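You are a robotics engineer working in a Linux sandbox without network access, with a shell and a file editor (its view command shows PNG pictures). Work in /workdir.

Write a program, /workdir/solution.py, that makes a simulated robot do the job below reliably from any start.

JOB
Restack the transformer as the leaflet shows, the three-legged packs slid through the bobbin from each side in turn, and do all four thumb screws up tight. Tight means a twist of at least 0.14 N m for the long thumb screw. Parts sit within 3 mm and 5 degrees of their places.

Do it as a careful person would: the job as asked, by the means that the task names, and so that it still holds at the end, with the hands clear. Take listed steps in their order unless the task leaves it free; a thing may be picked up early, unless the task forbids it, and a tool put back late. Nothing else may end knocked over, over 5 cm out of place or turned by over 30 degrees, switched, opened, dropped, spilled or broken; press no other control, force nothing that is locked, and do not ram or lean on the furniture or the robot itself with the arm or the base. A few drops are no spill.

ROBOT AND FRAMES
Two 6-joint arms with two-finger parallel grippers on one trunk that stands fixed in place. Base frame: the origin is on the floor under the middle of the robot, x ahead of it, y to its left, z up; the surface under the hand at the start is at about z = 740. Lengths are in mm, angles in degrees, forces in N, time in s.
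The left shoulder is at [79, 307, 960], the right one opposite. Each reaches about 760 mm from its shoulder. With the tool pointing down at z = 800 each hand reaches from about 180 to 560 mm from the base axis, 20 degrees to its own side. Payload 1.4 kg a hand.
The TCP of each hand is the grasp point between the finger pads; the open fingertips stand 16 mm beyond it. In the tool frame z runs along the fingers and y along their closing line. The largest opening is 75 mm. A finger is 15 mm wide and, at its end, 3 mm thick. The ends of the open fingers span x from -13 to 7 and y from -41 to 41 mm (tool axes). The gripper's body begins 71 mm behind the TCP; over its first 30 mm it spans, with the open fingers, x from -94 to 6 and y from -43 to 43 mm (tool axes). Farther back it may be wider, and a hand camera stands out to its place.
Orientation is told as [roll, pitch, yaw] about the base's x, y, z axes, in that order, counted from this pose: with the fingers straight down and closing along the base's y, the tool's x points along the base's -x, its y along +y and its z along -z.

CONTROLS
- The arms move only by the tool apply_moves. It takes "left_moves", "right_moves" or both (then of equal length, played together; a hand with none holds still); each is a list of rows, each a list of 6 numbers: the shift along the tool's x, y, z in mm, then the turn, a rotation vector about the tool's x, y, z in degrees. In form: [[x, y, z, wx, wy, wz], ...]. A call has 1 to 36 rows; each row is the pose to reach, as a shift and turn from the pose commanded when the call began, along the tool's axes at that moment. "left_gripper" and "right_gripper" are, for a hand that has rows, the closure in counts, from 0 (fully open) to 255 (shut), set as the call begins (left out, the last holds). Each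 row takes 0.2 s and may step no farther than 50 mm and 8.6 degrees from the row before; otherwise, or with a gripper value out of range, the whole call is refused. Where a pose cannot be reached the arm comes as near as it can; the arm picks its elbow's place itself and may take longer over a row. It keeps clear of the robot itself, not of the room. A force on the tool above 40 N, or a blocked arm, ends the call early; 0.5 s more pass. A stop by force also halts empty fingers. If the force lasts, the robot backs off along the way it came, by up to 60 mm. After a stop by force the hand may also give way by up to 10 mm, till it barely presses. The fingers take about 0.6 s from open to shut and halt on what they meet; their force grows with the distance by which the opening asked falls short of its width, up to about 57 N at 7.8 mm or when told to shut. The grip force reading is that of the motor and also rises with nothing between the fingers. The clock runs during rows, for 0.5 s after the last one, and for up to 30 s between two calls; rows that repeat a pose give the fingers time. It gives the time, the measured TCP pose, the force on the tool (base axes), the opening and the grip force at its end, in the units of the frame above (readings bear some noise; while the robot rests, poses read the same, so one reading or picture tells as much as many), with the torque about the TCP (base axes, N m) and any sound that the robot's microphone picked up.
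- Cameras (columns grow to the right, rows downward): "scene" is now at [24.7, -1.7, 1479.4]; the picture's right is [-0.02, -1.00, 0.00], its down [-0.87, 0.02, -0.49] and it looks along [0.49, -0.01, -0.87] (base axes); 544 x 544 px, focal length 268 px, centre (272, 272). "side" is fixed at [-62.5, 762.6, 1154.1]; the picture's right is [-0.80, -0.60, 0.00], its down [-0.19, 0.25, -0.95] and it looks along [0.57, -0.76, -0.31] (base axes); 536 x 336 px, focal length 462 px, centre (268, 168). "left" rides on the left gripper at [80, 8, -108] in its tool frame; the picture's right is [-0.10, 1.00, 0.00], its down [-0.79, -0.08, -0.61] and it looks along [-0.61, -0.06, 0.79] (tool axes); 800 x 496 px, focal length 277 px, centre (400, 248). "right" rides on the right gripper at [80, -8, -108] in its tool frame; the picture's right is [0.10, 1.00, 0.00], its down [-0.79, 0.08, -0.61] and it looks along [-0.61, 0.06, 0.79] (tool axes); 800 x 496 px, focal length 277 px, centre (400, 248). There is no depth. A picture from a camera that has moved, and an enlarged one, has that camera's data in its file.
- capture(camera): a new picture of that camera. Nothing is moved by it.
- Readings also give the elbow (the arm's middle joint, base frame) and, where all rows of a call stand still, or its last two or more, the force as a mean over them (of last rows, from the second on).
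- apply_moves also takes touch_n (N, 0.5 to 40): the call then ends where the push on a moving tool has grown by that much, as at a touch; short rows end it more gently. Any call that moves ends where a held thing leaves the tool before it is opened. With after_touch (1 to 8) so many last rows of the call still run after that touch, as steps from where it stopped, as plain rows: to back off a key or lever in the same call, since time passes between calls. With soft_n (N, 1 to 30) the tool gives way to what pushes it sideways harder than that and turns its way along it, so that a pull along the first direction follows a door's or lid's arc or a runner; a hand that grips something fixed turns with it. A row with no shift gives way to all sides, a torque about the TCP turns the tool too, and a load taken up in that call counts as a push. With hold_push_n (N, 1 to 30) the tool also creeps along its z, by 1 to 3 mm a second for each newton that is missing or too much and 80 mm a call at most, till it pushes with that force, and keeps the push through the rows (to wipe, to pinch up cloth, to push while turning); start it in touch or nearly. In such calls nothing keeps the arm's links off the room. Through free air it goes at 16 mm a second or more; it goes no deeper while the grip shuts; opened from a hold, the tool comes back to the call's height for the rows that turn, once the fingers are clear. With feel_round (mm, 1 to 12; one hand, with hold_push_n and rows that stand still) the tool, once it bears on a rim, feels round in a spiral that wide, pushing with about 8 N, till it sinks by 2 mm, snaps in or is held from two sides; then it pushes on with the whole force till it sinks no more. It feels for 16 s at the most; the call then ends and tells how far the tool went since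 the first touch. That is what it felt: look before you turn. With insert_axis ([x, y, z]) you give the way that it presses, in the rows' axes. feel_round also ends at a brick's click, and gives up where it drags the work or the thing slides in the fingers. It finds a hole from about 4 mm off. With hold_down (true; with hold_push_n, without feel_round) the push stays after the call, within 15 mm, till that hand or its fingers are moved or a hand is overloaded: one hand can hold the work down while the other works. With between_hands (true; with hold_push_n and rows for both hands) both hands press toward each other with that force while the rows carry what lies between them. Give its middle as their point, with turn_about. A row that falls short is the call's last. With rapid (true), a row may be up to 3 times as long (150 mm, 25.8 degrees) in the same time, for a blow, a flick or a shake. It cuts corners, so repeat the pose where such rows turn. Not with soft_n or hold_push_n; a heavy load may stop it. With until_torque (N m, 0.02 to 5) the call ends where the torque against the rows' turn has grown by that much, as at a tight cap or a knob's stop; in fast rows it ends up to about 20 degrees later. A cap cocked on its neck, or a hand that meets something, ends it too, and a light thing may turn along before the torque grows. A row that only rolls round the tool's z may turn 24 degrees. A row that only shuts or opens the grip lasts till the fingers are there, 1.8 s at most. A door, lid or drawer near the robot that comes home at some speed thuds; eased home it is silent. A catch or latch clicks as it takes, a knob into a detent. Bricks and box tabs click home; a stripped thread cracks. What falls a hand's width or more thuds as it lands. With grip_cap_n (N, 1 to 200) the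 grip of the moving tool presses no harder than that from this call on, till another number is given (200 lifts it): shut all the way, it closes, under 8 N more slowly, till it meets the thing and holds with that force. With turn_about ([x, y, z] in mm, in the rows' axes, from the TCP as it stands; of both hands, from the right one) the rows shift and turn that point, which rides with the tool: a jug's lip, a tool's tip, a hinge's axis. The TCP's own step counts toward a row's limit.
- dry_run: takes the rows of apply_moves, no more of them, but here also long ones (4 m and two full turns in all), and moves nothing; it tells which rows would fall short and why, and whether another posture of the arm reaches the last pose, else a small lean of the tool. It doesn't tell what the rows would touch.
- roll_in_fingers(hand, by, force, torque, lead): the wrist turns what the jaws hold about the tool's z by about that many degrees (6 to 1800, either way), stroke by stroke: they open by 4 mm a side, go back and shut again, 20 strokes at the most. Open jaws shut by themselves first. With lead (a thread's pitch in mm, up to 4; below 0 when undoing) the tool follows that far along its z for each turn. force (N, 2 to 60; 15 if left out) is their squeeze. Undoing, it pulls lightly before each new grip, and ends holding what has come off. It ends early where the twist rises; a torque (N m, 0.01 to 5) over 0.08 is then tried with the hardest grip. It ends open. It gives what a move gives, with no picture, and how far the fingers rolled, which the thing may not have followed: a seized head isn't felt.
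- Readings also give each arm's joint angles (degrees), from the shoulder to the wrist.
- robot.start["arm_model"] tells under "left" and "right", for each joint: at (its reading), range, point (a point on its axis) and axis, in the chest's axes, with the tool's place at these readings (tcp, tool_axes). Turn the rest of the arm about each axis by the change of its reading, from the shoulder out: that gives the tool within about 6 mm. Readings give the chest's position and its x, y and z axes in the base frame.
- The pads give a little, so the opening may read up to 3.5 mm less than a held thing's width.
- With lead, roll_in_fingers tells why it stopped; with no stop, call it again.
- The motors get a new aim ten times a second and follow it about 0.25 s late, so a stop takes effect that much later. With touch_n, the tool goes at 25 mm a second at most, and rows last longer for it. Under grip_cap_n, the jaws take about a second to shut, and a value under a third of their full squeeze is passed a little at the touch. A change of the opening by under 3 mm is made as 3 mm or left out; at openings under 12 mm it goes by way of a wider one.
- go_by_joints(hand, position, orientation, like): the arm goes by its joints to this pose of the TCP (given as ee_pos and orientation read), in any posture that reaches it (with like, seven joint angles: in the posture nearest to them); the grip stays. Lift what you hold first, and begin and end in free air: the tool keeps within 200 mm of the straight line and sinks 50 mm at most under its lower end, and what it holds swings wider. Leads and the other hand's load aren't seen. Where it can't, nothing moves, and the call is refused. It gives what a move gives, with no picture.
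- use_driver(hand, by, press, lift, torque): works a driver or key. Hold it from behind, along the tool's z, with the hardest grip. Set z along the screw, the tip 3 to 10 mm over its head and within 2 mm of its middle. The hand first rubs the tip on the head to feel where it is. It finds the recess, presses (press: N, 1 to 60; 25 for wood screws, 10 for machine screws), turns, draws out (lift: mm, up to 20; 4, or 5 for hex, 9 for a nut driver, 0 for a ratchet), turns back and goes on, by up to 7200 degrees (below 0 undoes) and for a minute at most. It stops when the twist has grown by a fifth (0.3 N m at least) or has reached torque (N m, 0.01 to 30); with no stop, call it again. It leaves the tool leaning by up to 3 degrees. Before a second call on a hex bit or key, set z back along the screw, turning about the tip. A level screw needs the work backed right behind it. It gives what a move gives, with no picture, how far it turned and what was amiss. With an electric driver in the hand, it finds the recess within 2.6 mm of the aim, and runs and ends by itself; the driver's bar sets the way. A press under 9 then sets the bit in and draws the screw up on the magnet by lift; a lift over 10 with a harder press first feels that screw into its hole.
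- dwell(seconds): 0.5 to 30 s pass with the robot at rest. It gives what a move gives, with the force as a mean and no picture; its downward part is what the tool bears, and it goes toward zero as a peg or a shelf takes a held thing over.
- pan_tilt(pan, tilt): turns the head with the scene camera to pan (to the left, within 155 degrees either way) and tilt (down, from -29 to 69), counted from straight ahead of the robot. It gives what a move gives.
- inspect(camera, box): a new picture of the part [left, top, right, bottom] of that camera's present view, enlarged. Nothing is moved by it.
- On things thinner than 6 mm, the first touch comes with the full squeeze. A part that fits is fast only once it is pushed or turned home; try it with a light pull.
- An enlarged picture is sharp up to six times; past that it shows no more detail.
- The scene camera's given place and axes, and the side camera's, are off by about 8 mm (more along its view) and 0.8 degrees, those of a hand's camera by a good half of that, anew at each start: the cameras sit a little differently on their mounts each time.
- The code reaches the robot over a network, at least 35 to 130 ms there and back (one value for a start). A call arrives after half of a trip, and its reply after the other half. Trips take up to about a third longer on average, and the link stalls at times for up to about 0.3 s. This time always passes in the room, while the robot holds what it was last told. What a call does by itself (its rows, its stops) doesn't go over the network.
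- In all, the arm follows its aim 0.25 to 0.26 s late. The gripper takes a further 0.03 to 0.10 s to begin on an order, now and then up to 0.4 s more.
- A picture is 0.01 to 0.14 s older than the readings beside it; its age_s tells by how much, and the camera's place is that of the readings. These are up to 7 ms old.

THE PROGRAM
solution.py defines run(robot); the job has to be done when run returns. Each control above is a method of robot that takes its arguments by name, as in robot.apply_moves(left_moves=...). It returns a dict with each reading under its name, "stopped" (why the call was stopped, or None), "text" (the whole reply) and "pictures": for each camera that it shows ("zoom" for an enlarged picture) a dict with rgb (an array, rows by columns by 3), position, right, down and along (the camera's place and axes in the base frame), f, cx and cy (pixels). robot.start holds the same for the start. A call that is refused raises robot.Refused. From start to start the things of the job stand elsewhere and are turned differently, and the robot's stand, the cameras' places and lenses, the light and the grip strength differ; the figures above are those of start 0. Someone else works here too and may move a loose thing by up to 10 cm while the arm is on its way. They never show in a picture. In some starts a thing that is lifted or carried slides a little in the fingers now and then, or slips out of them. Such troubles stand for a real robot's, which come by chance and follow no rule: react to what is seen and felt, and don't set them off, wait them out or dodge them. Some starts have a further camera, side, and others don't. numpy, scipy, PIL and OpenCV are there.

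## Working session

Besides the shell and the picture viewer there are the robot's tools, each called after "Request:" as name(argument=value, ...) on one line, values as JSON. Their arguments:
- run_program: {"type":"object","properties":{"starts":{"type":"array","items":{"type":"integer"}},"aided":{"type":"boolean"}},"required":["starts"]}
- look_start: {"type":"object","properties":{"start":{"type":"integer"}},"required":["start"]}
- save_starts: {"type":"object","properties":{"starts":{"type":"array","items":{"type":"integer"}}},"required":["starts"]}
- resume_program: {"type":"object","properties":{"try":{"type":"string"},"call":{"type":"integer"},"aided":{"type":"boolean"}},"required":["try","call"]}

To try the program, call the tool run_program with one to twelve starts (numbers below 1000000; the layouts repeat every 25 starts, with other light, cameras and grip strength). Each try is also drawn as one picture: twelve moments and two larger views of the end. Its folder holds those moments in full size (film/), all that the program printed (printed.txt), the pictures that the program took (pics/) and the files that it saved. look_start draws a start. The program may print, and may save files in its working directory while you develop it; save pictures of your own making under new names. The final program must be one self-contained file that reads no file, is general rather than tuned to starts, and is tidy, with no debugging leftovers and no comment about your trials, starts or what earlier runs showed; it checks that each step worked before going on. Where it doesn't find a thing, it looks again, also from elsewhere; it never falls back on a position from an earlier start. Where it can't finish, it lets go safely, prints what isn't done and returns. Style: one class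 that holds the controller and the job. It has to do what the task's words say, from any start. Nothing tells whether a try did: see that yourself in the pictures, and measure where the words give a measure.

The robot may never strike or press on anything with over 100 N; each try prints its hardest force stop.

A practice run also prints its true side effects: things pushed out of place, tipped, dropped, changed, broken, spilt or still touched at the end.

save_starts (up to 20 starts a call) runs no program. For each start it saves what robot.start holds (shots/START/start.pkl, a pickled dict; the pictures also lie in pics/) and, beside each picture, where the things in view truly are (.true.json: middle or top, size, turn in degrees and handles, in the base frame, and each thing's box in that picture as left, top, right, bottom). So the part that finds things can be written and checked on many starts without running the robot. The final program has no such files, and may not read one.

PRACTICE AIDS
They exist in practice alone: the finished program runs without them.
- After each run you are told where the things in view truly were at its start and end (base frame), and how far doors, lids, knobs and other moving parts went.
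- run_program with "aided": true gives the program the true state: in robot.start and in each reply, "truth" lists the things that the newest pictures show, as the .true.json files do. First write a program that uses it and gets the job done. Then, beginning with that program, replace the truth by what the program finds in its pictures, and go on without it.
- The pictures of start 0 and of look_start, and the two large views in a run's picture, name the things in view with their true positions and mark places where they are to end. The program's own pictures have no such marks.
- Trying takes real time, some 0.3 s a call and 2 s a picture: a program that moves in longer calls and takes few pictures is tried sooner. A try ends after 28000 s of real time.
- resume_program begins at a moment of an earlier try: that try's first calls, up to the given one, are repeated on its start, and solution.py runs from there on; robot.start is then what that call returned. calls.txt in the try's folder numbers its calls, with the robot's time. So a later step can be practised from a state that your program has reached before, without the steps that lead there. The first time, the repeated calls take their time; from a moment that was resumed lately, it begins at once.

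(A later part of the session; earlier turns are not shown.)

```bash
cd /workdir && cat src/kin.py src/vis.py
```

```text
from functools import lru_cache

import numpy as np
import cv2
from scipy.spatial import ConvexHull
from scipy.spatial.transform import Rotation as Rot

DOWN = np.diag([-1.0, 1.0, -1.0])
SIDE, OTHER = {"left": 1.0, "right": -1.0}, {"left": "right", "right": "left"}
TABLE_HEIGHT = 740.0
LIMITS = np.array([[-140, 140], [-88, 118], [14, 175], [-88, 88], [2, 178], [-118, 118]], float)


def turn(axis, degrees):
    """Rotation matrix about "x", "y", "z" or a vector."""
    v = np.eye(3)["xyz".index(axis)] if isinstance(axis, str) else unit(axis)
    return cv2.Rodrigues(v * np.radians(degrees))[0]


def unit(v):
    v = np.asarray(v, float)
    return v / np.linalg.norm(v)


def bearing(v):
    return np.degrees(np.arctan2(v[1], v[0]))


def pose(R=None, p=(0, 0, 0)):
    T = np.eye(4)
    if R is not None:
        T[:3, :3] = R
    T[:3, 3] = p
    return T


def inv(T):
    return pose(T[:3, :3].T, -T[:3, :3].T @ T[:3, 3])


def rotvec(R):
    return Rot.from_matrix(R[..., :3, :3]).as_rotvec(degrees=True)


def from_rotvec(w):
    return cv2.Rodrigues(np.radians(np.asarray(w, float)))[0]


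def joint_turns(axis, degrees):
    c, s = np.cos(np.radians(degrees)), np.sin(np.radians(degrees))
    i, j = (axis + 1) % 3, (axis + 2) % 3
    R = np.zeros(np.shape(degrees) + (3, 3))
    R[..., axis, axis], R[..., i, i], R[..., j, j], R[..., j, i], R[..., i, j] = 1, c, c, s, -s
    return R


def forward(hand, q, links=False):
    """Tool poses for joint angles (both arms counted as the right one is), or the joints' places."""
    q = np.moveaxis(np.asarray(q, float), -1, 0)
    R = joint_turns(2, q[0])
    shoulder = np.array([60.0, 300.0 * SIDE[hand], 960.0]) + R @ [20, 0, 0]
    elbow = shoulder + R @ joint_turns(1, q[1]) @ [0, 0, 264]
    forearm = elbow + R @ joint_turns(1, q[1] + q[2] - 90) @ [245, 0, 60]
    R = R @ joint_turns(1, q[1] + q[2] + q[3] - 180)
    wrist = forearm + R @ [0, 0, -74]
    if links:
        return np.array([shoulder, elbow, forearm, wrist])
    R = R @ joint_turns(0, 90 - q[4]) @ joint_turns(2, -q[5]) @ DOWN
    T = np.zeros(R.shape[:-2] + (4, 4))
    T[..., :3, :3], T[..., :3, 3], T[..., 3, 3] = R, wrist + R @ [44, 0, 166.3], 1
    return T


def inverse(hand, T):
    """Joint angles for tool poses; beyond reach the elbow angle falls under its limit."""
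    R = T[..., :3, :3]
    w = T[..., :3, 3] - R @ [44, 0, 166.3] - [60, 300 * SIDE[hand], 960]
    q0 = np.degrees(np.arctan2(w[..., 1], w[..., 0]))
    M = joint_turns(2, -q0) @ R @ DOWN
    side = np.arcsin(np.clip(M[..., 1, 2], -1, 1))
    pitch = np.arctan2(M[..., 0, 2], M[..., 2, 2])
    roll = np.arctan2(-M[..., 1, 0], M[..., 1, 1])
    r, z = np.hypot(w[..., 0], w[..., 1]) + 74 * np.sin(pitch) - 20, w[..., 2] + 74 * np.cos(pitch)
    fore = np.hypot(245, 60)
    c = (r * r + z * z - 264 ** 2 - fore ** 2) / (2 * 264 * fore)
    bend = np.arccos(np.clip(c, -1, 1))
    q1 = np.degrees(np.arctan2(r, z) - np.arctan2(fore * np.sin(bend), 264 + fore * np.cos(bend)))
    q2 = np.degrees(bend + np.arctan2(60, 245)) - 100 * np.maximum(c - 1, 0)
    return np.stack([q0, q1, q2, np.degrees(pitch) + 180 - q1 - q2, 90 + np.degrees(side), np.degrees(roll)], -1)


def reserve(q):
    """Degrees left to the nearest joint limit; a nearly straight elbow counts as near."""
    return np.minimum(np.minimum(q - LIMITS[:, 0], LIMITS[:, 1] - q).min(-1), (q[..., 2] - 24) / 2)


def strain(q):
    return 4 * np.exp(-reserve(q) / 8)


def read_pose(reply, hand):
    R = Rot.from_euler("xyz", reply[hand + "_orientation"], degrees=True).as_matrix() @ DOWN
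    return pose(R, reply[hand + "_ee_pos"])


def tool(yaw, pitch=0.0, roll=0.0, p=(0, 0, 0)):
    """A tool pose; a pitch under zero leans the wrist toward the hand camera's side."""
    return pose(turn("z", yaw) @ turn("y", pitch) @ turn("x", roll) @ DOWN, p)


def shifted(T, d):
    T = np.array(T)
    T[..., :3, 3] += d
    return T


def lifted(T, dz):
    return shifted(T, [0, 0, dz])


def between(A, B, share):
    return pose(from_rotvec(share * rotvec(B[:3, :3] @ A[:3, :3].T)) @ A[:3, :3], A[:3, 3] + share * (B[:3, 3] - A[:3, 3]))


ERROR_SPREAD = np.r_[12, 12, 3, 0.1, 0.1, 0.7, np.tile(np.r_[0.8, 1.2, 1.2, 2.5, 2.5, 2.5, 4, 4, 6, 0.6, 0.6, 0.6, 0.6, 0.6, 0.6, 0.6], 2)]
JOINT_PLAY = np.array([0.1, 0.05, 0.05, 0.1, 0.12, 0.25])
BACKLASH, LAG = 0.17, np.array([0.25, 0.27, 0.15, 0.44, 0.55, 0.53])
SLACK_LIMIT = np.array([0.5, 0.8, 1.4, 1.4, 1.2, 1.2])


# ---------------------------------------------------------------- shapes
FACES = 16


def move(T, points):
    return np.asarray(points, float) @ T[:3, :3].T + T[:3, 3]


def rect(x0, x1, y0, y1):
    return [(x0, y0), (x1, y0), (x1, y1), (x0, y1)]


def circle(x, y, r, n=12):
    a = np.arange(n) * 2 * np.pi / n
    return np.c_[x + r * np.cos(a), y + r * np.sin(a)]


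def solid(points, grow=-0.2):
    """Convex body round the points, as its corners and a fixed number of planes."""
    planes = np.unique(np.round(ConvexHull(points).equations, 5), axis=0)
    planes[:, 3] -= grow
    return np.asarray(points, float), np.resize(planes, (FACES, 4))


def block(outline, z0, z1, grow=-0.2):
    return solid([(x, y, z) for x, y in outline for z in (z0, z1)], grow)


def moved_solids(T, solids):
    return [(move(T, corners), planes @ inv(T)) for corners, planes in solids]


def line(a, b, n1, n2, weight=1.0, gap=2.0):
    """Samples along an edge: point, direction, the two faces' normals, weight (under zero if it shows only as an outline)."""
    a, b = np.array(a, float), np.array(b, float)
    n = max(int(np.linalg.norm(b - a) / gap), 1)
    points = a + (b - a) * ((np.arange(n) + 0.5) / n)[:, None]
    return np.c_[points, np.tile(np.r_[unit(b - a), n1, n2, weight], (n, 1))]


def prism(outline, z0, z1, top=1.0, bottom=0.5, upright=0.5, gap=2.0):
    """Edge samples of an upright prism; a clockwise outline makes a hole."""
    P = np.array(outline, float)
    normals = [np.r_[unit([b[1] - a[1], a[0] - b[0]]), 0] for a, b in zip(P, np.roll(P, -1, 0))]
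    rows = []
    for i, (a, b) in enumerate(zip(P, np.roll(P, -1, 0))):
        rows += [line([*a, z1], [*b, z1], normals[i], (0, 0, 1), top, gap),
                 line([*a, z0], [*b, z0], normals[i], (0, 0, -1), bottom, gap),
                 line([*a, z0], [*a, z1], normals[i], normals[i - 1], upright, gap)]
    rows = np.vstack(rows)
    return rows[rows[:, 12] != 0]


def ring(x, y, z, r, up=1.0, weight=1.0, n=12):
    """Edge samples of a bore's mouth in a level face."""
    P = circle(0, 0, 1, n)
    face = np.tile([0, 0, up], (n, 1))
    return np.c_[P * r + [x, y], np.full(n, z), -P[:, 1], P[:, 0], np.zeros(n), face, face, np.full(n, weight)]


def moved_edges(T, E):
    R = T[:3, :3].T
    return np.c_[move(T, E[:, :3]), E[:, 3:6] @ R, E[:, 6:9] @ R, E[:, 9:12] @ R, E[:, 12]]


def rim(z, r, slants, weight, n):
    """Edge samples round the z axis, between two faces that slant by these degrees from facing outward to facing up."""
    E = ring(0, 0, z, r, 1, weight, n)
    for k, a in zip((6, 9), np.radians(slants)):
        E[:, k:k + 3] = np.c_[E[:, :2] / r * np.cos(a), np.full(n, np.sin(a))]
    return E


def shape(edges, solids, rounds=(), **traits):
    """A model: edges and cylinders (radius, from, to, weight) to be seen, solids and points that take up room."""
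    points = np.vstack([corners for corners, _ in solids] + [E[:, :3] for E in edges])
    points = points[np.unique(np.round(points / 2.5), axis=0, return_index=True)[1]]
    return {"edges": np.vstack(edges), "solids": list(solids), "rounds": list(rounds), "points": points, **traits}


def bulk(items):
    """Models at their poses, merged for clearance tests."""
    solids = [s for model, T in items for s in moved_solids(T, model["solids"])]
    return {"points": np.vstack([move(T, model["points"]) for model, T in items]), "planes": np.array([s[1] for s in solids]),
            "low": np.array([s[0].min(0) for s in solids]), "high": np.array([s[0].max(0) for s in solids])}


def gap(points, body, far):
    """A lower bound of the distance from the points to the body's solids, far at the most."""
    near = ((points[:, None] > body["low"] - far) & (points[:, None] < body["high"] + far)).all(2)
    if not near.any():
        return far
    points, planes = points[near.any(1)], body["planes"][near.any(0)].reshape(-1, 4)
    return min(far, float((points @ planes[:, :3].T + planes[:, 3]).reshape(len(points), -1, FACES).max(2).min()))


def clearance(body, T, world, far=15.0):
    points = move(inv(T), world["points"])
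    points = points[((points > body["low"].min(0) - far) & (points < body["high"].max(0) + far)).all(1)]
    return min(gap(points, body, far), gap(move(T, body["points"]), world, far))


def in_line(solids, eye, centre, radius):
    """The solids that may stand between the eye and a ball."""
    kept = []
    for item in solids:
        middle = item[0].mean(0)
        share = np.clip((middle - eye) @ (centre - eye) / ((centre - eye) @ (centre - eye)), 0, 1)
        if np.linalg.norm(eye + share * (centre - eye) - middle) < np.linalg.norm(item[0] - middle, axis=1).max() + radius * share:
            kept.append(item)
    return kept


def hidden(points, eye, solids):
    """Which points lie behind one of the solids, seen from the eye."""
    if not len(solids) or not len(points):
        return np.zeros(len(points), bool)
    planes = np.concatenate([s[1] for s in solids])
    a = (points @ planes[:, :3].T + planes[:, 3]).reshape(len(points), -1, FACES)
    b = (planes[:, :3] @ eye + planes[:, 3]).reshape(1, -1, FACES) - a
    t = -a / np.where(np.abs(b) < 1e-9, 1e-9, b)
    enter = np.where(b < 0, t, 0).max(2)
    leave = np.where(b >= 0, t, 1).min(2)
    return (enter < leave).any(1)


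def seen_edges(model, T, view):
    """The model's edge samples that the view should show, in the model's frame."""
    eye = move(inv(T), view["T"][:3, 3])
    E = [model["edges"]]
    for r, z0, z1, weight in model["rounds"]:
        far = max(np.hypot(eye[0], eye[1]), r + 1)
        for sign in (1, -1):
            a = np.arctan2(eye[1], eye[0]) + sign * np.arccos(r / far)
            x, y = r * np.cos(a), r * np.sin(a)
            E.append(line([x, y, z0], [x, y, z1], unit(eye), (x / r, y / r, 0), weight, 1.2))
    E = np.vstack(E)
    ray = eye - E[:, :3]
    ray /= np.linalg.norm(ray, axis=1)[:, None]
    facing = np.c_[(ray * E[:, 6:9]).sum(1), (ray * E[:, 9:12]).sum(1)]
    E = E[(facing.max(1) > 0.08) & ((E[:, 12] > 0) | (facing.min(1) < 0))]
    E[:, 12] = np.abs(E[:, 12])
    uv, depth = project(view, move(T, E[:, :3]))
    h, w = view["rgb"].shape[:2]
    E = E[(depth > 20) & (uv[:, 0] > 3) & (uv[:, 0] < w - 4) & (uv[:, 1] > 3) & (uv[:, 1] < h - 4)]
    E = E[~hidden(E[:, :3], eye, model["solids"])]
    return E[~hidden(move(T, E[:, :3]), view["T"][:3, 3], view["cover"])]


# ---------------------------------------------------------------- pictures
def camera_pose(picture):
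    U, _, V = np.linalg.svd(np.array([picture["right"], picture["down"], picture["along"]], float).T)
    return pose(U @ V, picture["position"])


def make_view(picture, T, cover=()):
    """A picture with its camera's pose and the solids that stand in its way."""
    rgb = np.ascontiguousarray(picture["rgb"][:, :, :3])
    return {"rgb": rgb, "f": picture["f"], "c": np.array([picture["cx"], picture["cy"]]) - 0.5, "T": T, "cover": list(cover),
            "cast": np.median(tints(rgb[::8, ::8]).reshape(-1, 3), axis=0), "cache": {}}


def tints(rgb):
    """Redness, blueness and brightness, as logarithms."""
    L = np.log(rgb.astype(np.float32) + 2)
    return np.stack([L[..., 0] - L[..., 1], L[..., 2] - L[..., 1], L[..., 1]], -1)


def crop(view, centre, radius, cover=()):
    """The part of the view round a ball, with more solids that may stand in its way."""
    uv, depth = project(view, centre)
    half, size = radius * view["f"] / max(depth, 40), view["rgb"].shape[1::-1]
    low = np.clip(uv - half, 0, np.subtract(size, 16)).astype(int)
    high = np.clip(uv + half, low + 16, size).astype(int)
    part = dict(view, rgb=view["rgb"][low[1]:high[1], low[0]:high[0]], c=view["c"] - low, cache={})
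    part["cover"] = in_line(view["cover"] + list(cover), view["T"][:3, 3], centre, radius)
    return part


def project(view, points):
    P = move(inv(view["T"]), points)
    return view["c"] + view["f"] * P[..., :2] / np.maximum(P[..., 2:], 1e-3), P[..., 2]


def ray_of(view, uv):
    uv = np.asarray(uv, float)
    return np.concatenate([(uv - view["c"]) / view["f"], np.ones_like(uv[..., :1])], -1) @ view["T"][:3, :3].T


def on_level(view, uv, z):
    ray, eye = ray_of(view, uv), view["T"][:3, 3]
    return eye + ray * (z - eye[2]) / ray[..., 2:]


def slopes(image, blur):
    """Colour gradients, relative to the brightness round about."""
    image = cv2.GaussianBlur(image.astype(np.float32), (0, 0), blur)
    level = cv2.GaussianBlur(image.mean(2), (0, 0), 4 * blur)[:, :, None] + 25
    return [cv2.Sobel(image, cv2.CV_32F, dx, 1 - dx) * (blur / 8) / level for dx in (1, 0)]


def sample(image, uv):
    uv = uv.astype(np.float32)
    return cv2.remap(image, uv[..., 0], uv[..., 1], cv2.INTER_LINEAR, borderMode=cv2.BORDER_REPLICATE)


def strength(g):
    return g / (g + 0.04)


def edge_geometry(view, T, E):
    P = move(T, E[:, :3])
    uv, depth = project(view, P)
    along = project(view, P + 0.1 * E[:, 3:6] @ T[:3, :3].T)[0] - uv
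    along /= np.linalg.norm(along, axis=1)[:, None] + 1e-9
    return P, uv, np.c_[-along[:, 1], along[:, 0]], depth


def edge_offsets(view, uv, normal, reach):
    """For each sample, how far along its normal the picture's edge lies (px), and how strong it is."""
    if "slopes" not in view["cache"]:
        view["cache"]["slopes"] = slopes(view["rgb"], 1.0)
    gx, gy = view["cache"]["slopes"]
    steps = np.arange(-int(reach) - 2, int(reach) + 3)
    at = uv[:, None] + steps[None, :, None] * normal[:, None]
    along = (normal[:, ::-1] * [1, -1])[:, None]
    across = sum(sample(gx, at + k * along) * normal[:, 0, None, None] + sample(gy, at + k * along) * normal[:, 1, None, None]
                 for k in (-1.5, 0, 1.5)) / 3
    g = np.linalg.norm(across, axis=2)
    peak = (g[:, 1:-1] >= g[:, :-2]) & (g[:, 1:-1] > g[:, 2:])
    merit = peak * strength(g[:, 1:-1]) * np.exp(-0.5 * (steps[1:-1] / (0.7 * reach + 0.5)) ** 2)
    k, i = merit.argmax(1) + 1, np.arange(len(uv))
    a, b, c = g[i, k - 1], g[i, k], g[i, k + 1]
    offset = steps[k] + np.clip(0.5 * (a - c) / np.minimum(a - 2 * b + c, -1e-6), -0.5, 0.5)
    return offset, np.where(peak.any(1), np.clip((b - 0.006) / (b + 0.02), 0, 1), 0)


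def twist(T, T0):
    """Shift (mm) and turn (degrees) from T0 to T, in the outer axes."""
    return np.r_[T[:3, 3] - T0[:3, 3], rotvec(T[:3, :3] @ T0[:3, :3].T)]


def twisted(T, d):
    return pose(from_rotvec(d[3:]) @ T[:3, :3], T[:3, 3] + d[:3])


def refine(model, T, views, spread, prior=None, reaches=(1.6, 1.0, 0.6, 0.4, 0.3)):
    """Fits the model's pose to the pictures' edges; spread is the prior's 6 deviations or its information matrix.
    The faces may all seem a little farther out or in, so that a small part's size says less about its distance."""
    prior = T if prior is None else prior
    spread = np.asarray(spread, float)
    known = np.diag(np.r_[np.zeros(6), model.get("swell", 1e-3) ** -2])
    known[:6, :6] = spread if spread.ndim == 2 else np.diag(1 / spread ** 2)
    info, match, count = known, 0.0, 0
    for step, reach in enumerate(reaches):
        if step in (0, 2):
            visible = [seen_edges(model, T, view) for view in views]
        rows = []
        for view, E in zip(views, visible):
            if not len(E):
                continue
            P, uv, normal, depth = edge_geometry(view, T, E)
            scale = view["f"] / depth
            span = max(reach * np.median(scale), 1.5)
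            offset, firm = edge_offsets(view, uv, normal, span)
            lateral = np.c_[normal, -((uv - view["c"]) * normal).sum(1) / view["f"]] @ view["T"][:3, :3].T
            swell = np.clip((lateral @ T[:3, :3] * (E[:, 6:9] + E[:, 9:12])).sum(1), -1, 1)
            J = np.c_[lateral, np.radians(np.cross(P - T[:3, 3], lateral)), swell]
            rows.append(np.c_[J, offset / scale, firm, E[:, 12], np.maximum(0.4 * reach, 0.6 / scale)])
        if not rows:
            break
        rows = np.vstack(rows)
        J, (miss, firm, weight, soft), d = rows[:, :7], rows[:, 7:].T, np.zeros(7)
        for _ in range(4):
            near = 1 / (1 + ((miss - J @ d) / soft) ** 2) ** 2
            w = near * firm * weight / (2.5 * soft) ** 2
            info = known + J.T @ (J * w[:, None])
            d = np.linalg.solve(info, J.T @ (w * miss) - known[:, :6] @ twist(T, prior))
        T = twisted(T, d[:6])
        match, count = float((np.sqrt(near) * firm * weight).sum() / weight.sum()), len(rows)
    return {"T": T, "match": match, "count": count, "info": info[:6, :6]}


def evidence(fit):
    """How many more of a fit's samples lie on edges than would by chance."""
    return (fit["match"] - 0.25) * fit["count"]


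def polish(model, fit, views, spread, prior):
    """Tries the fit's neighbours too, since a highlight or a shadow beside an edge can hold it."""
    axes = views[0]["T"][:3, :3].T * [[1.3], [1.3], [3.0]]
    for shift in np.vstack([axes, -axes]):
        fit = max(fit, refine(model, shifted(fit["T"], shift), views, spread, prior, (1.0, 0.6, 0.4, 0.3)), key=evidence)
    return fit


def coarse_maps(view, scale):
    """The picture shrunk, as edge strengths in eight directions."""
    key = ("coarse", scale)
    if key not in view["cache"]:
        small = cv2.resize(view["rgb"], None, fx=scale, fy=scale, interpolation=cv2.INTER_AREA)
        gx, gy = slopes(small, 0.7)
        maps = []
        for a in np.arange(8) * np.pi / 8:
            across = np.linalg.norm(gx * np.float32(np.cos(a)) + gy * np.float32(np.sin(a)), axis=2)
            along = np.linalg.norm(gy * np.float32(np.cos(a)) - gx * np.float32(np.sin(a)), axis=2)
            maps.append(cv2.GaussianBlur(strength(np.maximum(across - 0.8 * along, 0)), (0, 0), 0.7))
        view["cache"][key] = maps
    return view["cache"][key]


def shifted_sum(maps, which, uv, weight, radius):
    """Weighted sum of map values at the points, for every shift within the radius."""
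    h, w = maps[0].shape
    total = np.zeros((2 * radius + 1, 2 * radius + 1), np.float32)
    for k, (u, v), gain in zip(which, np.round(uv).astype(int).tolist(), weight.tolist()):
        u0, u1, v0, v1 = max(u - radius, 0), min(u + radius + 1, w), max(v - radius, 0), min(v + radius + 1, h)
        if u1 > u0 and v1 > v0:
            total[v0 - v + radius:v1 - v + radius, u0 - u + radius:u1 - u + radius] += gain * maps[k][v0:v1, u0:u1]
    return total


def outline_mask(view, solids, scale=1.0):
    h, w = view["rgb"].shape[:2]
    mask = np.zeros((int(round(h * scale)), int(round(w * scale))), np.uint8)
    for corners, _ in solids:
        uv, depth = project(view, corners)
        if depth.min() > 5:
            cv2.fillConvexPoly(mask, cv2.convexHull(np.round(((uv + 0.5) * scale - 0.5) * 8).astype(np.int32)), 1, shift=3)
    return mask


def scale_for(view, point, grain):
    """The shrinking that leaves about grain mm a pixel at the point, and the pixels a mm that remain."""
    per_mm = view["f"] / max(project(view, point)[1], 40)
    scale = float(min(1.0, 2 ** (np.round(2 * np.log2(1 / (grain * per_mm))) / 2)))
    return scale, per_mm * scale


def colour_map(view, colour, scale):
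    """How much each pixel looks like the colour, from 0 to 1, compared with the wood."""
    if (colour, scale) not in view["cache"]:
        small = cv2.GaussianBlur(cv2.resize(view["rgb"], None, fx=scale, fy=scale, interpolation=cv2.INTER_AREA), (0, 0), 0.8)
        red, blue, light = np.moveaxis(tints(small) - view["cast"], -1, 0)
        plain = np.clip((0.17 - red + blue) / 0.1, 0, 1)
        grey, dark = (blue - red - 0.08) / 0.16, (-light - 0.45) / 0.45
        maps = {"blue": (blue - red - 0.5) / 0.25, "brass": (-blue - 0.12) / 0.15 * np.clip((0.28 - red) / 0.1, 0, 1),
                "coil": (red - blue - 0.35) / 0.2, "steel": np.maximum(grey, dark * plain) * (blue - red < 0.75)}
        view["cache"][colour, scale] = np.clip(maps[colour], 0, 1).astype(np.float32)
    return view["cache"][colour, scale]


def colour_score(model, T, view, scale, radius):
    """How well the model's colour fills its outline and ends there, for every shift within the radius."""
    corners, free = move(T, model["painted"]), 1 - outline_mask(view, view["cover"], scale)
    inside = outline_mask(view, [(c, None) for c in corners], scale)
    border = cv2.dilate(inside, np.ones((9, 9), np.uint8)) - cv2.dilate(inside, np.ones((3, 3), np.uint8))
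    score = 0
    for mask, gain in ((inside * free, 1.0), (border * free, -0.6)):
        uv = np.argwhere(mask)[:, ::-1]
        uv = uv[::len(uv) // 60 + 1]
        score = score + shifted_sum([colour_map(view, model["colour"], scale)], [0] * len(uv), uv, np.full(len(uv), gain / (len(uv) + 3)), radius)
    return score


def search(model, guesses, view, radius, level=False, grain=0.6, keep=3):
    """Slides each guessed pose over the picture, by up to radius mm; gives the best poses."""
    scale, per_mm = scale_for(view, guesses[0][:3, 3], grain)
    maps, r = coarse_maps(view, scale), int(radius * per_mm) + 1
    grid = np.arange(-r, r + 1) / r
    cost = 0.04 * (grid[:, None] ** 2 + grid[None, :] ** 2)
    found = []
    for T in guesses:
        E = seen_edges(model, T, view)
        if len(E) < 12:
            continue
        E = E[::len(E) // 200 + 1]
        _, uv, normal, _ = edge_geometry(view, T, E)
        which = np.round(np.arctan2(normal[:, 1], normal[:, 0]) * 8 / np.pi).astype(int) % 8
        score = shifted_sum(maps, which, (uv + 0.5) * scale - 0.5, E[:, 12] / (E[:, 12].sum() + 10), r) - cost
        if level and "colour" in model:
            score = score + 0.3 * colour_score(model, T, view, scale, r)
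        for _ in range(2):
            v, u = np.unravel_index(score.argmax(), score.shape)
            centre, depth = project(view, T[:3, 3])
            at = centre + np.array([u - r, v - r]) / scale
            p = on_level(view, at, T[2, 3]) if level else view["T"][:3, 3] + ray_of(view, at) * depth
            found.append((float(score[v, u]), pose(T[:3, :3], p)))
            score[max(v - 3, 0):v + 4, max(u - 3, 0):u + 4] = -1
    return [T for _, T in sorted(found, key=lambda item: -item[0])[:keep]]


def blobs(view, colour, size, point, known=()):
    """Pixels where patches of the colour, about size mm across, are densest, the densest first."""
    scale, per_mm = scale_for(view, point, 1.5)
    image = colour_map(view, colour, scale) * (1 - outline_mask(view, view["cover"] + list(known), scale))
    sigma = 0.3 * size * per_mm
    image = cv2.GaussianBlur(image, (0, 0), sigma) - 0.7 * cv2.GaussianBlur(image, (0, 0), 2.5 * sigma)
    peaks = np.argwhere((image >= cv2.dilate(image, np.ones((int(2 * sigma) | 1,) * 2, np.uint8))) & (image > 0.08))
    peaks = peaks[np.argsort(-image[tuple(peaks.T)])]
    return (peaks[:, ::-1] + 0.5) / scale - 0.5
```

```bash
cd /workdir && cat src/parts.py src/devtail.py
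```

```text
# ---------------------------------------------------------------- the parts (mm; the work's origin is the top middle of the brass frame)
TABLE_Z, BOARD_Z, PLATE_Z, TABLE_EDGE_X, LEAFLET_X = -34.0, -22.0, -10.0, -205.0, 198.0
BOARD, PLATE, RACK = (-165, 144.5, -390, 390), (-49.8, 49.8, -69.8, 69.8), (95.3, 121.3, -304.3, -135.6)
HOLE_X, HOLE_Y, LAYER, STACK_Z, RAIL_HEIGHT = 27.5, 22.0, 8.0, 32.0, 7.0
HEAD_WIDTH, SEATED_Z, RELEASE_Z, LEAD = 18.0, 54.0, 76.0, 0.7
LEVEL, HALF_TURNS = np.eye(3), [pose(turn(axis, angle)) for axis, angle in (("z", 0), ("z", 180), ("x", 180), ("y", 180))]


def foot_shape():
    edges = [prism(rect(-32.95, 32.95, -27.42, 27.42), PLATE_Z, 0), prism(rect(-22.1, 22.1, -16.8, 16.8)[::-1], PLATE_Z, 0, upright=0),
             prism(rect(-49.6, 49.6, -69.6, 69.6), -19.4, -10.8, -1, -0.3, 0, 3)]
    edges += [ring(sx * HOLE_X, sy * HOLE_Y, 0, 2.25) for sx in (1, -1) for sy in (1, -1)]
    walls = [rect(-33, -22.1, -27.45, 27.45), rect(22.1, 33, -27.45, 27.45), rect(-33, 33, 16.8, 27.45), rect(-33, 33, -27.45, -16.8)]
    plate = solid([(x, y, z) for grow, z in ((-2, PLATE_Z), (0, PLATE_Z - 2), (0, BOARD_Z + 3)) for x, y in rect(-49.6 - grow, 49.6 + grow, -69.6 - grow, 69.6 + grow)])
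    return shape(edges, [block(w, PLATE_Z, 0) for w in walls] + [plate])


def board_shape():
    edges = [prism(rect(*BOARD), TABLE_Z, BOARD_Z, 1, 0.2, 0, 5), prism(rect(*RACK), BOARD_Z, 18.5, 1, 0.6, 1, 3)]
    return shape(edges, [block(rect(*BOARD), TABLE_Z, BOARD_Z), block(rect(*RACK), BOARD_Z, 18.5)])


def room_shape():
    """The table and the leaflet behind the board."""
    leaflet = [(LEAFLET_X + dx + 0.15 * h, y, TABLE_Z + h) for dx in (0, 150) for y in (-300, 300) for h in (0, 380)]
    return shape([np.zeros((0, 13))], [block(rect(-260, 600, -1000, 1000), TABLE_Z - 60, TABLE_Z), solid(leaflet)])


def part(name, count, edges, solids, painted, rounds=(), **traits):
    """A loose part. Its grips are (site, closing axis, width, depths of the fingertips under the site, cost)."""
    defaults = {"rests": [LEVEL], "twins": HALF_TURNS, "period": 180, "weight_at": (0, 0, 0), "long_axis": None, "force": 200, "rails": None, "pivot": 8.0}
    return shape(edges, solids, rounds, name=name, count=count, painted=np.array([s[0] for s in painted]), **{**defaults, **traits})


def rails_shape(*outlines):
    """The wooden strips on which a pack is laid out, in the pack's frame."""
    return shape([prism(r, -11, -5, gap=4) for r in outlines], [block(r, -11, -5) for r in outlines])


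def e_shape():
    W, H, a, b, back, t = 32.92, 21.92, 22.15, 10.85, 11.13, 3.83
    outline = [(-W, -H), (-a, -H), (-a, back), (-b, back), (-b, 1.1 - H), (1.1 - b, -H), (b - 1.1, -H), (b, 1.1 - H), (b, back),
               (a, back), (a, -H), (W, -H), (W, H), (-W, H)]
    solids = [block(r, -t, t) for r in (rect(-W, W, back, H), rect(-W, -a, -H, H), rect(a, W, -H, H), rect(-b, b, -H, H))]
    return part("three-legged pack", 4, [prism(outline, -t, t), ring(HOLE_X, 16.5, t, 2.75), ring(-HOLE_X, 16.5, t, 2.75)], solids, solids,
                marks=[(x, y, 0) for x in (-27, 27) for y in (-20, 16)], colour="steel", size=50, twins=HALF_TURNS[::3], period=360, grips=[((0, 2, 0), (1, 0, 0), 66, (1.7,), 0)],
                rails=rails_shape(rect(-25, 25, 13, 20), rect(-25, 25, -11, -4)))


def i_shape():
    outline, t = rect(-32.9, 32.9, -5.23, 5.23), 3.83
    solids = [block(outline, -t, t)]
    return part("straight pack", 4, [prism(outline, -t, t), ring(HOLE_X, 0, t, 2.74), ring(-HOLE_X, 0, t, 2.74)], solids, solids,
                marks=[(x, 0, 0) for x in (-27, 27)], colour="steel", size=30, rests=[LEVEL, turn("x", 90), turn("x", -90)], long_axis=0, grips=[((0, 0, 0), (1, 0, 0), 66, (1.7,), 0)],
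                rails=rails_shape(rect(-17, 17, -4, 4)), pivot=0.6)


def bobbin_shape():
    W, H, L, t, a, b, w, h = 21.5, 26.95, 16.05, 1.2, 11.87, 17.28, 21.0, 26.5
    tape = prism([(w - 4, -h), (w, 4 - h), (w, h - 4), (w - 4, h), (4 - w, h), (-w, h - 4), (-w, 4 - h), (4 - w, -h)], -5.1, 5.1, 1, 1, 0)
    tape[:, 9:12] = tape[:, 6:9]
    edges = [prism(rect(-W, W, -H, H), L - t, L, 0.7, 0.7, 0), prism(rect(-W, W, -H, H), -L, t - L, 0.7, 0.7, 0),
             prism(rect(-a, a, -b, b)[::-1], -L, L, 1, 1, 0), tape]
    solids = [block(r, z0, z1) for z0, z1, X, Y in ((L - t, L, W, H), (-L, t - L, W, H), (-L, L, w - 2, h - 2))
              for r in (rect(-X, -a, -Y, Y), rect(a, X, -Y, Y), rect(-X, X, b, Y), rect(-X, X, -Y, -b))]
    upright = pose(turn("x", 90))
    grips = [((0, 0, 0), (0, 1, 0), 32, (-8,), 0), ((0, 0, 0), (1, 0, 0), 43, (-8,), 0.3), ((0, 0, 0), (0, 0, 1), 54, (-4,), 1)]
    return part("bobbin", 1, [moved_edges(upright, np.vstack(edges))], moved_solids(upright, solids), [block(rect(-w, w, -L, L), -h, h)],
                marks=[(x, y, z) for x in (-18, 18) for y in (-13, 13) for z in (-20, 20)], colour="coil", size=45, rests=[LEVEL, turn("x", 90), turn("y", 90)], grips=grips, force=20)


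def bracket_shape():
    plate, fin = rect(-33, 33, -5, 10), rect(-21, 21, 8, 10)
    edges = [prism(plate, 0, 2, 1, 0.7, 0), prism(fin, 2, 14, 1, 0, 1), ring(HOLE_X, 0, 2, 2.75), ring(-HOLE_X, 0, 2, 2.75),
             ring(HOLE_X, 0, 0, 2.75, -1), ring(-HOLE_X, 0, 0, 2.75, -1)]
    solids = [block(plate, 0, 2), block(fin, 0, 14)]
    grips = [((x, 9, 8), (0, 1, 0), 2, (3, 1), abs(x) / 30) for x in (0, 10, -10)] + [((0, 2.5, 1), (1, 0, 0), 66, (3.5, 1), 1)]
    return part("bracket", 2, edges, solids, solids, marks=[(x, 0, 0) for x in (-27, 27)], colour="brass", size=30, rests=[LEVEL, turn("x", -90), turn("x", 135)],
                twins=HALF_TURNS[:1], period=360, weight_at=(0, 4.5, 3.3), long_axis=0, grips=grips, swell=0.08)


def screw_shape():
    head, collar, shank = block(circle(0, 0, 8.4), -5.8, 5.8), block(circle(0, 0, 3.9, 8), -20, -6), block(circle(0, 0, 1.9, 6), -60, -20)
    edges = [rim(6 * s, 8.3, (90 * s, 45 * s), -1, 28) for s in (1, -1)] + [rim(5.35 * s, 8.9, (45 * s, 0), -1, 28) for s in (1, -1)]
    edges += [rim(6, 8.3, (90, 90), 0.3, 16), rim(-19.9, 4, (-90, 0), 0.6, 10), line((0, 0, -60), (0, 0, -20), (0, 0, 0), (0, 0, 0))]
    grips = [((0, 0, 0), None, 18, (4.5, 2.5), 0), ((0, 0, -14.5), None, 8, (3, 1.5), 2.5), ((0, 0, -29), None, 4, (2,), 4)]
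    return part("thumb screw", 4, edges, [head, collar, shank], [head], [(8.9, -5.3, 5.3, 1.0), (4.05, -20, -6, 1.0), (1.95, -57, -20, 0.8)],
                marks=[(0, 0, -60), (0, 0, -42)], colour="steel", size=18, rests=[turn("y", 90)], twins=HALF_TURNS[:1], period=360, weight_at=(0, 0, -12), long_axis=2, grips=grips, swell=0.15)


@lru_cache(maxsize=None)
def hand_shape(opening):
    """Fingers, gripper body, wrist and hand camera, in the tool's frame."""
    sections = ((16, -4.5, 0, 3), (-12, -31, 0.6, 7.8), (-36, -58, 2, 18), (-47, -94, 2.5, 23), (-62, -94, 3, 24))
    solids, edges = [], []
    for s in (1, -1):
        corners = [[(x, s * (opening / 2 + y), z) for x in (x0, 6.5) for y in (inner, outer)] for z, x0, inner, outer in sections]
        solids += [solid(a + b, 0) for a, b in zip(corners, corners[1:])]
        edges += [line(a, b, (0, 0, 0), (0, 0, 0), gap=4) for a, b in zip(corners[0], corners[1])]
    camera = [np.array([80, y, -108]) + a * np.array([-0.61, 0, 0.79]) + d * np.array([-0.79, 0, -0.61])
              for y in (-26, 26) for a in (5, -26) for d in (-24, 24)]
    solids += [block(rect(-97, 8, -45, 45), -104, -62, 0), block(rect(-82, -6, -38, 38), -200, -100, 0), solid(camera, 0),
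               block(rect(-10, 75, -24, 24), -160, -128, 0)]
    return shape(edges, solids)


@lru_cache(maxsize=None)
def hand_bulk(opening):
    return bulk([(hand_shape(opening), ORIGIN)])


def finger_outline(opening):
    """The outline of the fingers as their own camera sees it."""
    runs = (([(6, 3.04, 14), (6, 7.6, -11.95), (6, 23.58, -50.6)], 1.0, 1.5), ([(6, 0.8, 15.5), (6, 2.2, 15.5)], 2.0, 0.45),
            ([(-5.75, 0, 15), (-23.24, 0.34, -5), (-42.14, 1.76, -25)], 1.0, 2.2))
    edges = []
    for s in (1, -1):
        for points, weight, step in runs:
            points = [(x, s * (opening / 2 + y), z) for x, y, z in points]
            edges += [line(a, b, (1, 0, 0), (1, 0, 0), weight, step) for a, b in zip(points, points[1:])]
    return shape(edges, [])


def joined(items):
    """One model made of several at their poses."""
    return shape([moved_edges(T, model["edges"]) for model, T in items], [s for model, T in items for s in moved_solids(T, model["solids"])])


ORIGIN = np.eye(4)
PAD, FINGERTIP = np.array([0, 0, 12.5]), np.array([(6.2, 0, 15.7), (-4.2, 0, 15.7)])
FINGER_MARKS = np.array([(0, y, 14) for y in (-25, 25)] + [(0, 0, -30)], float)
SURE, LIKELY = 0.68, 0.45
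FOOT, FIXTURE, ROOM = foot_shape(), board_shape(), room_shape()
RACK_SHAPE = shape([prism(rect(*RACK), BOARD_Z, 18.5, gap=8)], FIXTURE["solids"][1:])
LINK = shape([np.zeros((0, 13))], [block(circle(0, 0, 42, 8), -38, 38)])
BOBBIN, E_PACK, I_PACK, BRACKET, SCREW = KINDS = bobbin_shape(), e_shape(), i_shape(), bracket_shape(), screw_shape()


def floor_height(points, board):
    """The height of the table, the board (which lies at that pose) or the foot's plate under the points."""
    height = np.full(np.shape(points)[:-1], TABLE_Z)
    for (x0, x1, y0, y1), z, P in ((BOARD, BOARD_Z, move(inv(board), points)), (PLATE, PLATE_Z, points)):
        height[(P[..., 0] > x0) & (P[..., 0] < x1) & (P[..., 1] > y0) & (P[..., 1] < y1)] = z
    return height


def height_over_floor(kind, T, board):
    points = move(T, kind["points"])
    return float((points[:, 2] - floor_height(points, board)).min())


def laid_down(kind, R, place, board):
    """The pose in which the part, turned by R, comes to rest with its origin over the place."""
    tilts = np.array([R])
    if kind["long_axis"] is not None:
        across = unit(np.cross([0, 0, 1], R[:, kind["long_axis"]]))
        tilts = Rot.from_rotvec(np.arange(-30, 31, 2.0)[:, None] * across, degrees=True).as_matrix() @ R
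    points = kind["points"] @ tilts.transpose(0, 2, 1) + [place[0], place[1], 0]
    z = (floor_height(points, board) - points[..., 2]).max(1)
    best = np.argmin(z + tilts[:, 2] @ kind["weight_at"])
    return pose(tilts[best], (place[0], place[1], z[best]))


def twins_of(kind):
    """The turns after which a part looks and serves the same."""
    return [pose(turn("z", yaw)) for yaw in range(0, 360, 15)] if kind is SCREW else kind["twins"]


def right_way_up(kind, T):
    return max((T @ twin for twin in kind["twins"]), key=lambda twin: round(twin[2, 2], 3))


def fit_part(kind, guesses, view, radius, spread, level=True, keep=3):
    """The best fit of a part near the guesses, with a score that also counts its colour."""
    def scored(fit):
        colour = colour_score(kind, fit["T"], view, scale_for(view, fit["T"][:3, 3], 0.6)[0], 0)
        return dict(fit, score=(fit["match"] + 0.3 * float(np.sum(colour))) * fit["count"] / (fit["count"] + 10))

    fits = [scored(refine(kind, T, [view], spread)) for T in search(kind, guesses, view, radius, level, keep=keep)]
    best = max(fits, key=lambda fit: fit["score"], default={"score": 0.0, "match": 0.0, "count": 0})
    return scored(polish(kind, best, [view], spread, best["T"])) if best["score"] > 0.3 else best


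def find_parts(kind, view, known, count, board):
    """Fits of up to so many parts of a kind that the known solids don't explain, the best first."""
    middle = on_level(view, np.array(view["rgb"].shape[1::-1]) / 2, BOARD_Z)
    seeds = blobs(view, kind["colour"], kind["size"], middle, [s for s in known if s is not FOOT["solids"][-1]])
    x, y, _ = move(inv(board), on_level(view, seeds, TABLE_Z)).T
    fits = []
    for uv in seeds[(x > TABLE_EDGE_X) & (x < LEAFLET_X + 60) & (np.abs(y) < 510) & (ray_of(view, seeds)[:, 2] < -0.2)][:2 * count + 3]:
        place, best = on_level(view, uv, BOARD_Z + 8), {"score": 0.0}
        part_view = crop(view, place, 100, known)
        for rest in kind["rests"]:
            if best["score"] < SURE:
                rise = RAIL_HEIGHT if kind["rails"] and rest is LEVEL else 0.0
                place = on_level(view, uv, laid_down(kind, rest, place, board)[2, 3] + rise)
                guesses = [lifted(laid_down(kind, turn("z", yaw) @ rest, place, board), rise) for yaw in np.arange(0, kind["period"], 7.5)]
                fit = fit_part(kind, guesses, part_view, 0.4 * kind["size"] + 5, (8, 8, 5, 6, 6, 8))
                best = max(best, fit, key=lambda item: item["score"])
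        fits.append(best)
        if sum(fit["score"] > SURE for fit in fits) > count:
            break
    found = []
    for fit in sorted(fits, key=lambda item: -item["score"]):
        if fit["score"] > LIKELY + 0.04 and fit["count"] > 35 and TABLE_EDGE_X < (inv(board) @ fit["T"])[0, 3] < LEAFLET_X - 12 and all(np.linalg.norm(fit["T"][:3, 3] - other["T"][:3, 3]) > 0.6 * kind["size"] for other in found):
            found.append(fit)
    return found[:count]


def way_out(T):
    """The steepest way up in the plane of the fingers, for tool poses."""
    y = T[..., :3, 1]
    up = [0, 0, 1] - y * y[..., 2:]
    return up / np.linalg.norm(up, axis=-1, keepdims=True)


def grip_options(kind, T):
    """Ways to take the part that lies at T: the tool's poses, and for each the part's width and a cost."""
    poses, widths, costs = [], [], []
    for site, axis, width, depths, price in kind["grips"]:
        if axis is None:
            lines = [(turn(T[:3, 2], roll) @ unit(np.cross([0, 0, 1], T[:3, 2])), abs(roll) / 20) for roll in (0, 14, -14, 28, -28)]
        else:
            lines = [(T[:3, :3] @ axis, 0.0)]
        for closing, extra in lines:
            if abs(closing[2]) > 0.6:
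                continue
            down = unit(closing * closing[2] - [0, 0, 1])
            for y in (closing, -closing):
                for pitch in range(-50, 31, 8):
                    R = np.array([np.cross(y, down), y, down]).T @ turn("y", pitch)
                    lowest = ((FINGERTIP - PAD) @ R.T @ down).max()
                    for k, depth in enumerate(depths):
                        poses.append(pose(R, move(T, site) - R @ PAD + (depth - lowest) * down))
                        widths.append(width)
                        costs.append(price + extra + 0.7 * k + ((pitch + 10) / 45) ** 2)
    return np.array(poses).reshape(-1, 4, 4), np.array(widths), np.array(costs)


def step_of(kind, goal, entry, outward=(0, 0, 0)):
    """A part's move: to the entry beside its place, then straight to the goal; the camera is best on the outward side."""
    poses = np.array([goal @ twin for twin in twins_of(kind)])
    return {"kind": kind, "poses": poses, "costs": np.zeros(len(poses)), "entry": np.array(entry, float), "outward": np.array(outward, float)}


def leaflet_steps():
    """The bobbin; four layers, each a straight pack and a three-legged one from the other side; the two brackets; the four screws."""
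    steps = [step_of(BOBBIN, pose(None, (0, 0, 17)), (0, 0, 12.5))]
    for layer, side in enumerate((1, -1, 1, -1)):
        z, turned = LAYER * (layer + 0.5), turn("z", 90 + 90 * side)
        steps += [step_of(I_PACK, pose(None, (0, HOLE_Y * side, z)), (0, 5 * side, 5), (0, side, 0)),
                  step_of(E_PACK, pose(turned, (0, -5.5 * side, z)), (0, -35.3 * side, 1.2), (0, -side, 0))]
    for side in (1, -1):
        steps.append(step_of(BRACKET, pose(turn("z", 90 - 90 * side), (0, (HOLE_Y - 0.3) * side, STACK_Z)), (0, 4 * side, 5), (0, side, 0)))
    for x, y in ((1, -1), (-1, 1), (1, 1), (-1, -1)):
        steps.append(step_of(SCREW, pose(None, (x * HOLE_X, y * HOLE_Y, RELEASE_Z)), (0, 0, 21)))
    return steps


# ---- development only
import time, pickle, traceback, os
np.set_printoptions(precision=2, suppress=True, linewidth=200)
_LOG = open('log.txt', 'w')
_T0 = time.time()
_S = {'calls': 0, 'clock': 0.0, 'truth': {}, 'kept': 0}
BUDGET, TROUBLES = 1e9, 1000
_RUN = {'troubles': 0}
class Enough(Exception):
    pass
def log(*a):
    if a and a[0] == 'TROUBLE':
        _RUN['troubles'] += 1
    print('[%4d c%4d t%4d cpu%4d]' % (time.time() - _T0, _S['calls'], _S['clock'], time.process_time()), *a, file=_LOG, flush=True)
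def keep(job, view, tag, **extra):
    _S['kept'] += 1
    d = {k: v for k, v in view.items() if k != 'cache'}
    d['rgb'] = cv2.imencode('.jpg', view['rgb'], [cv2.IMWRITE_JPEG_QUALITY, 96])[1]
    d.update(extra, tag=tag, call=_S['calls'], tools={h: job.tool_pose(h) for h in SIDE}, mounts={h: job.mount(h) for h in SIDE},
             things=[dict(_flat(t), T=job.pose_of(t)) for t in job.things], held=None if job.held is None else _flat(job.held), truth=_S.get('last_truth'), foot=_S.get('foot'),
             reply={k: v for k, v in job.reply.items() if k not in ('pictures', 'text', 'arm_model', 'truth')})
    with open('views.pkl', 'ab') as f:
        pickle.dump(d, f)
def trace(job, hand, T, attempt):
    with open('trace.txt', 'a') as f:
        print(_S['calls'], int(hand == 'left'), attempt, *np.r_[job.joints_for(hand, T), job.joints(hand), inverse(hand, job.command[hand]), twist(T, job.tool_pose(hand))].round(3), file=f)
def _flat(t):
    return dict(t, kind=[k is t['kind'] for k in KINDS].index(True))
class Counted:
    def __init__(self, robot):
        self._r, self.start, self.Refused = robot, robot.start, robot.Refused
        for t in robot.start.get('truth', []):
            if 'board' in t['name']:
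                _S['foot'] = np.array([t['centre'][0] + 10, t['centre'][1], 774.0])
    def __getattr__(self, name):
        f = getattr(self._r, name)
        def call(**k):
            if time.time() - _RUN.setdefault('t0', time.time()) > BUDGET or _RUN['troubles'] > TROUBLES:
                raise Enough()
            _S['calls'] += 1
            r = f(**k)
            if 'first' not in _RUN:
                _RUN.update(first=1, t0=time.time())
            _S['clock'] = r.get('clock', _S['clock'])
            if r.get('truth'):
                _S['last_truth'] = r['truth']
            for line in r.get('text', '').split('\n'):
                if any(w in line.lower() for w in ('sound', 'heard', 'thud', 'click', 'crack')):
                    log('SOUND', line[:200])
            return r
        return call
def truths(near=None, radius=60):
    out = []
    for t in _S.get('last_truth') or []:
        p = np.array(t['centre']) - _S.get('foot', 0)
        if 'board' not in t['name'] and (near is None or np.linalg.norm(p - near) < radius):
            out.append('%s %d %d %d y%d t%d' % (t['name'][:4], *p, t.get('yaw') or 0, t.get('tilt') or 0))
    return out
def checkpoint(job, name):
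    d = {k: v for k, v in job.__dict__.items() if k not in ('robot', 'things', 'held', 'rails')}
    d['reply'] = {k: v for k, v in job.reply.items() if k not in ('pictures',)}
    d['lenses'] = {c: dict(v, rgb=v['rgb'].shape) for c, v in job.lenses.items()}
    d['things'] = [_flat(t) for t in job.things]
    d['held'] = None if job.held is None else [t is job.held for t in job.things].index(True)
    d['rails'] = [([k['rails'] is m for k in KINDS].index(True), T) for m, T in job.rails]
    pickle.dump((d, dict(_S)), open('state_%04d_%s.pkl' % (_S['calls'], name), 'wb'))
    log('CHECKPOINT', name)
def restore(robot, path):
    d, s = pickle.load(open(path, 'rb'))
    job = Restacker.__new__(Restacker)
    job.__dict__.update(d)
    _S.update(s)
    job.robot = robot
    job.__dict__.setdefault('board', ORIGIN)
    job.__dict__.setdefault('retreat', None)
    job.lenses = {c: dict(v, rgb=np.zeros(v['rgb'], np.uint8)) for c, v in d['lenses'].items()}
    job.things = [dict(t, kind=KINDS[t['kind']]) for t in d['things']]
    job.held = None if d['held'] is None else job.things[d['held']]
    job.rails = [(KINDS[k]['rails'], T) for k, T in d['rails']]
    return job
def run(robot):
    robot = Counted(robot)
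    try:
        job = restore(robot, RESUME) if RESUME else Restacker(robot)
        main(job)
    except Exception:
        log(traceback.format_exc())
        print(traceback.format_exc()[-400:])
```

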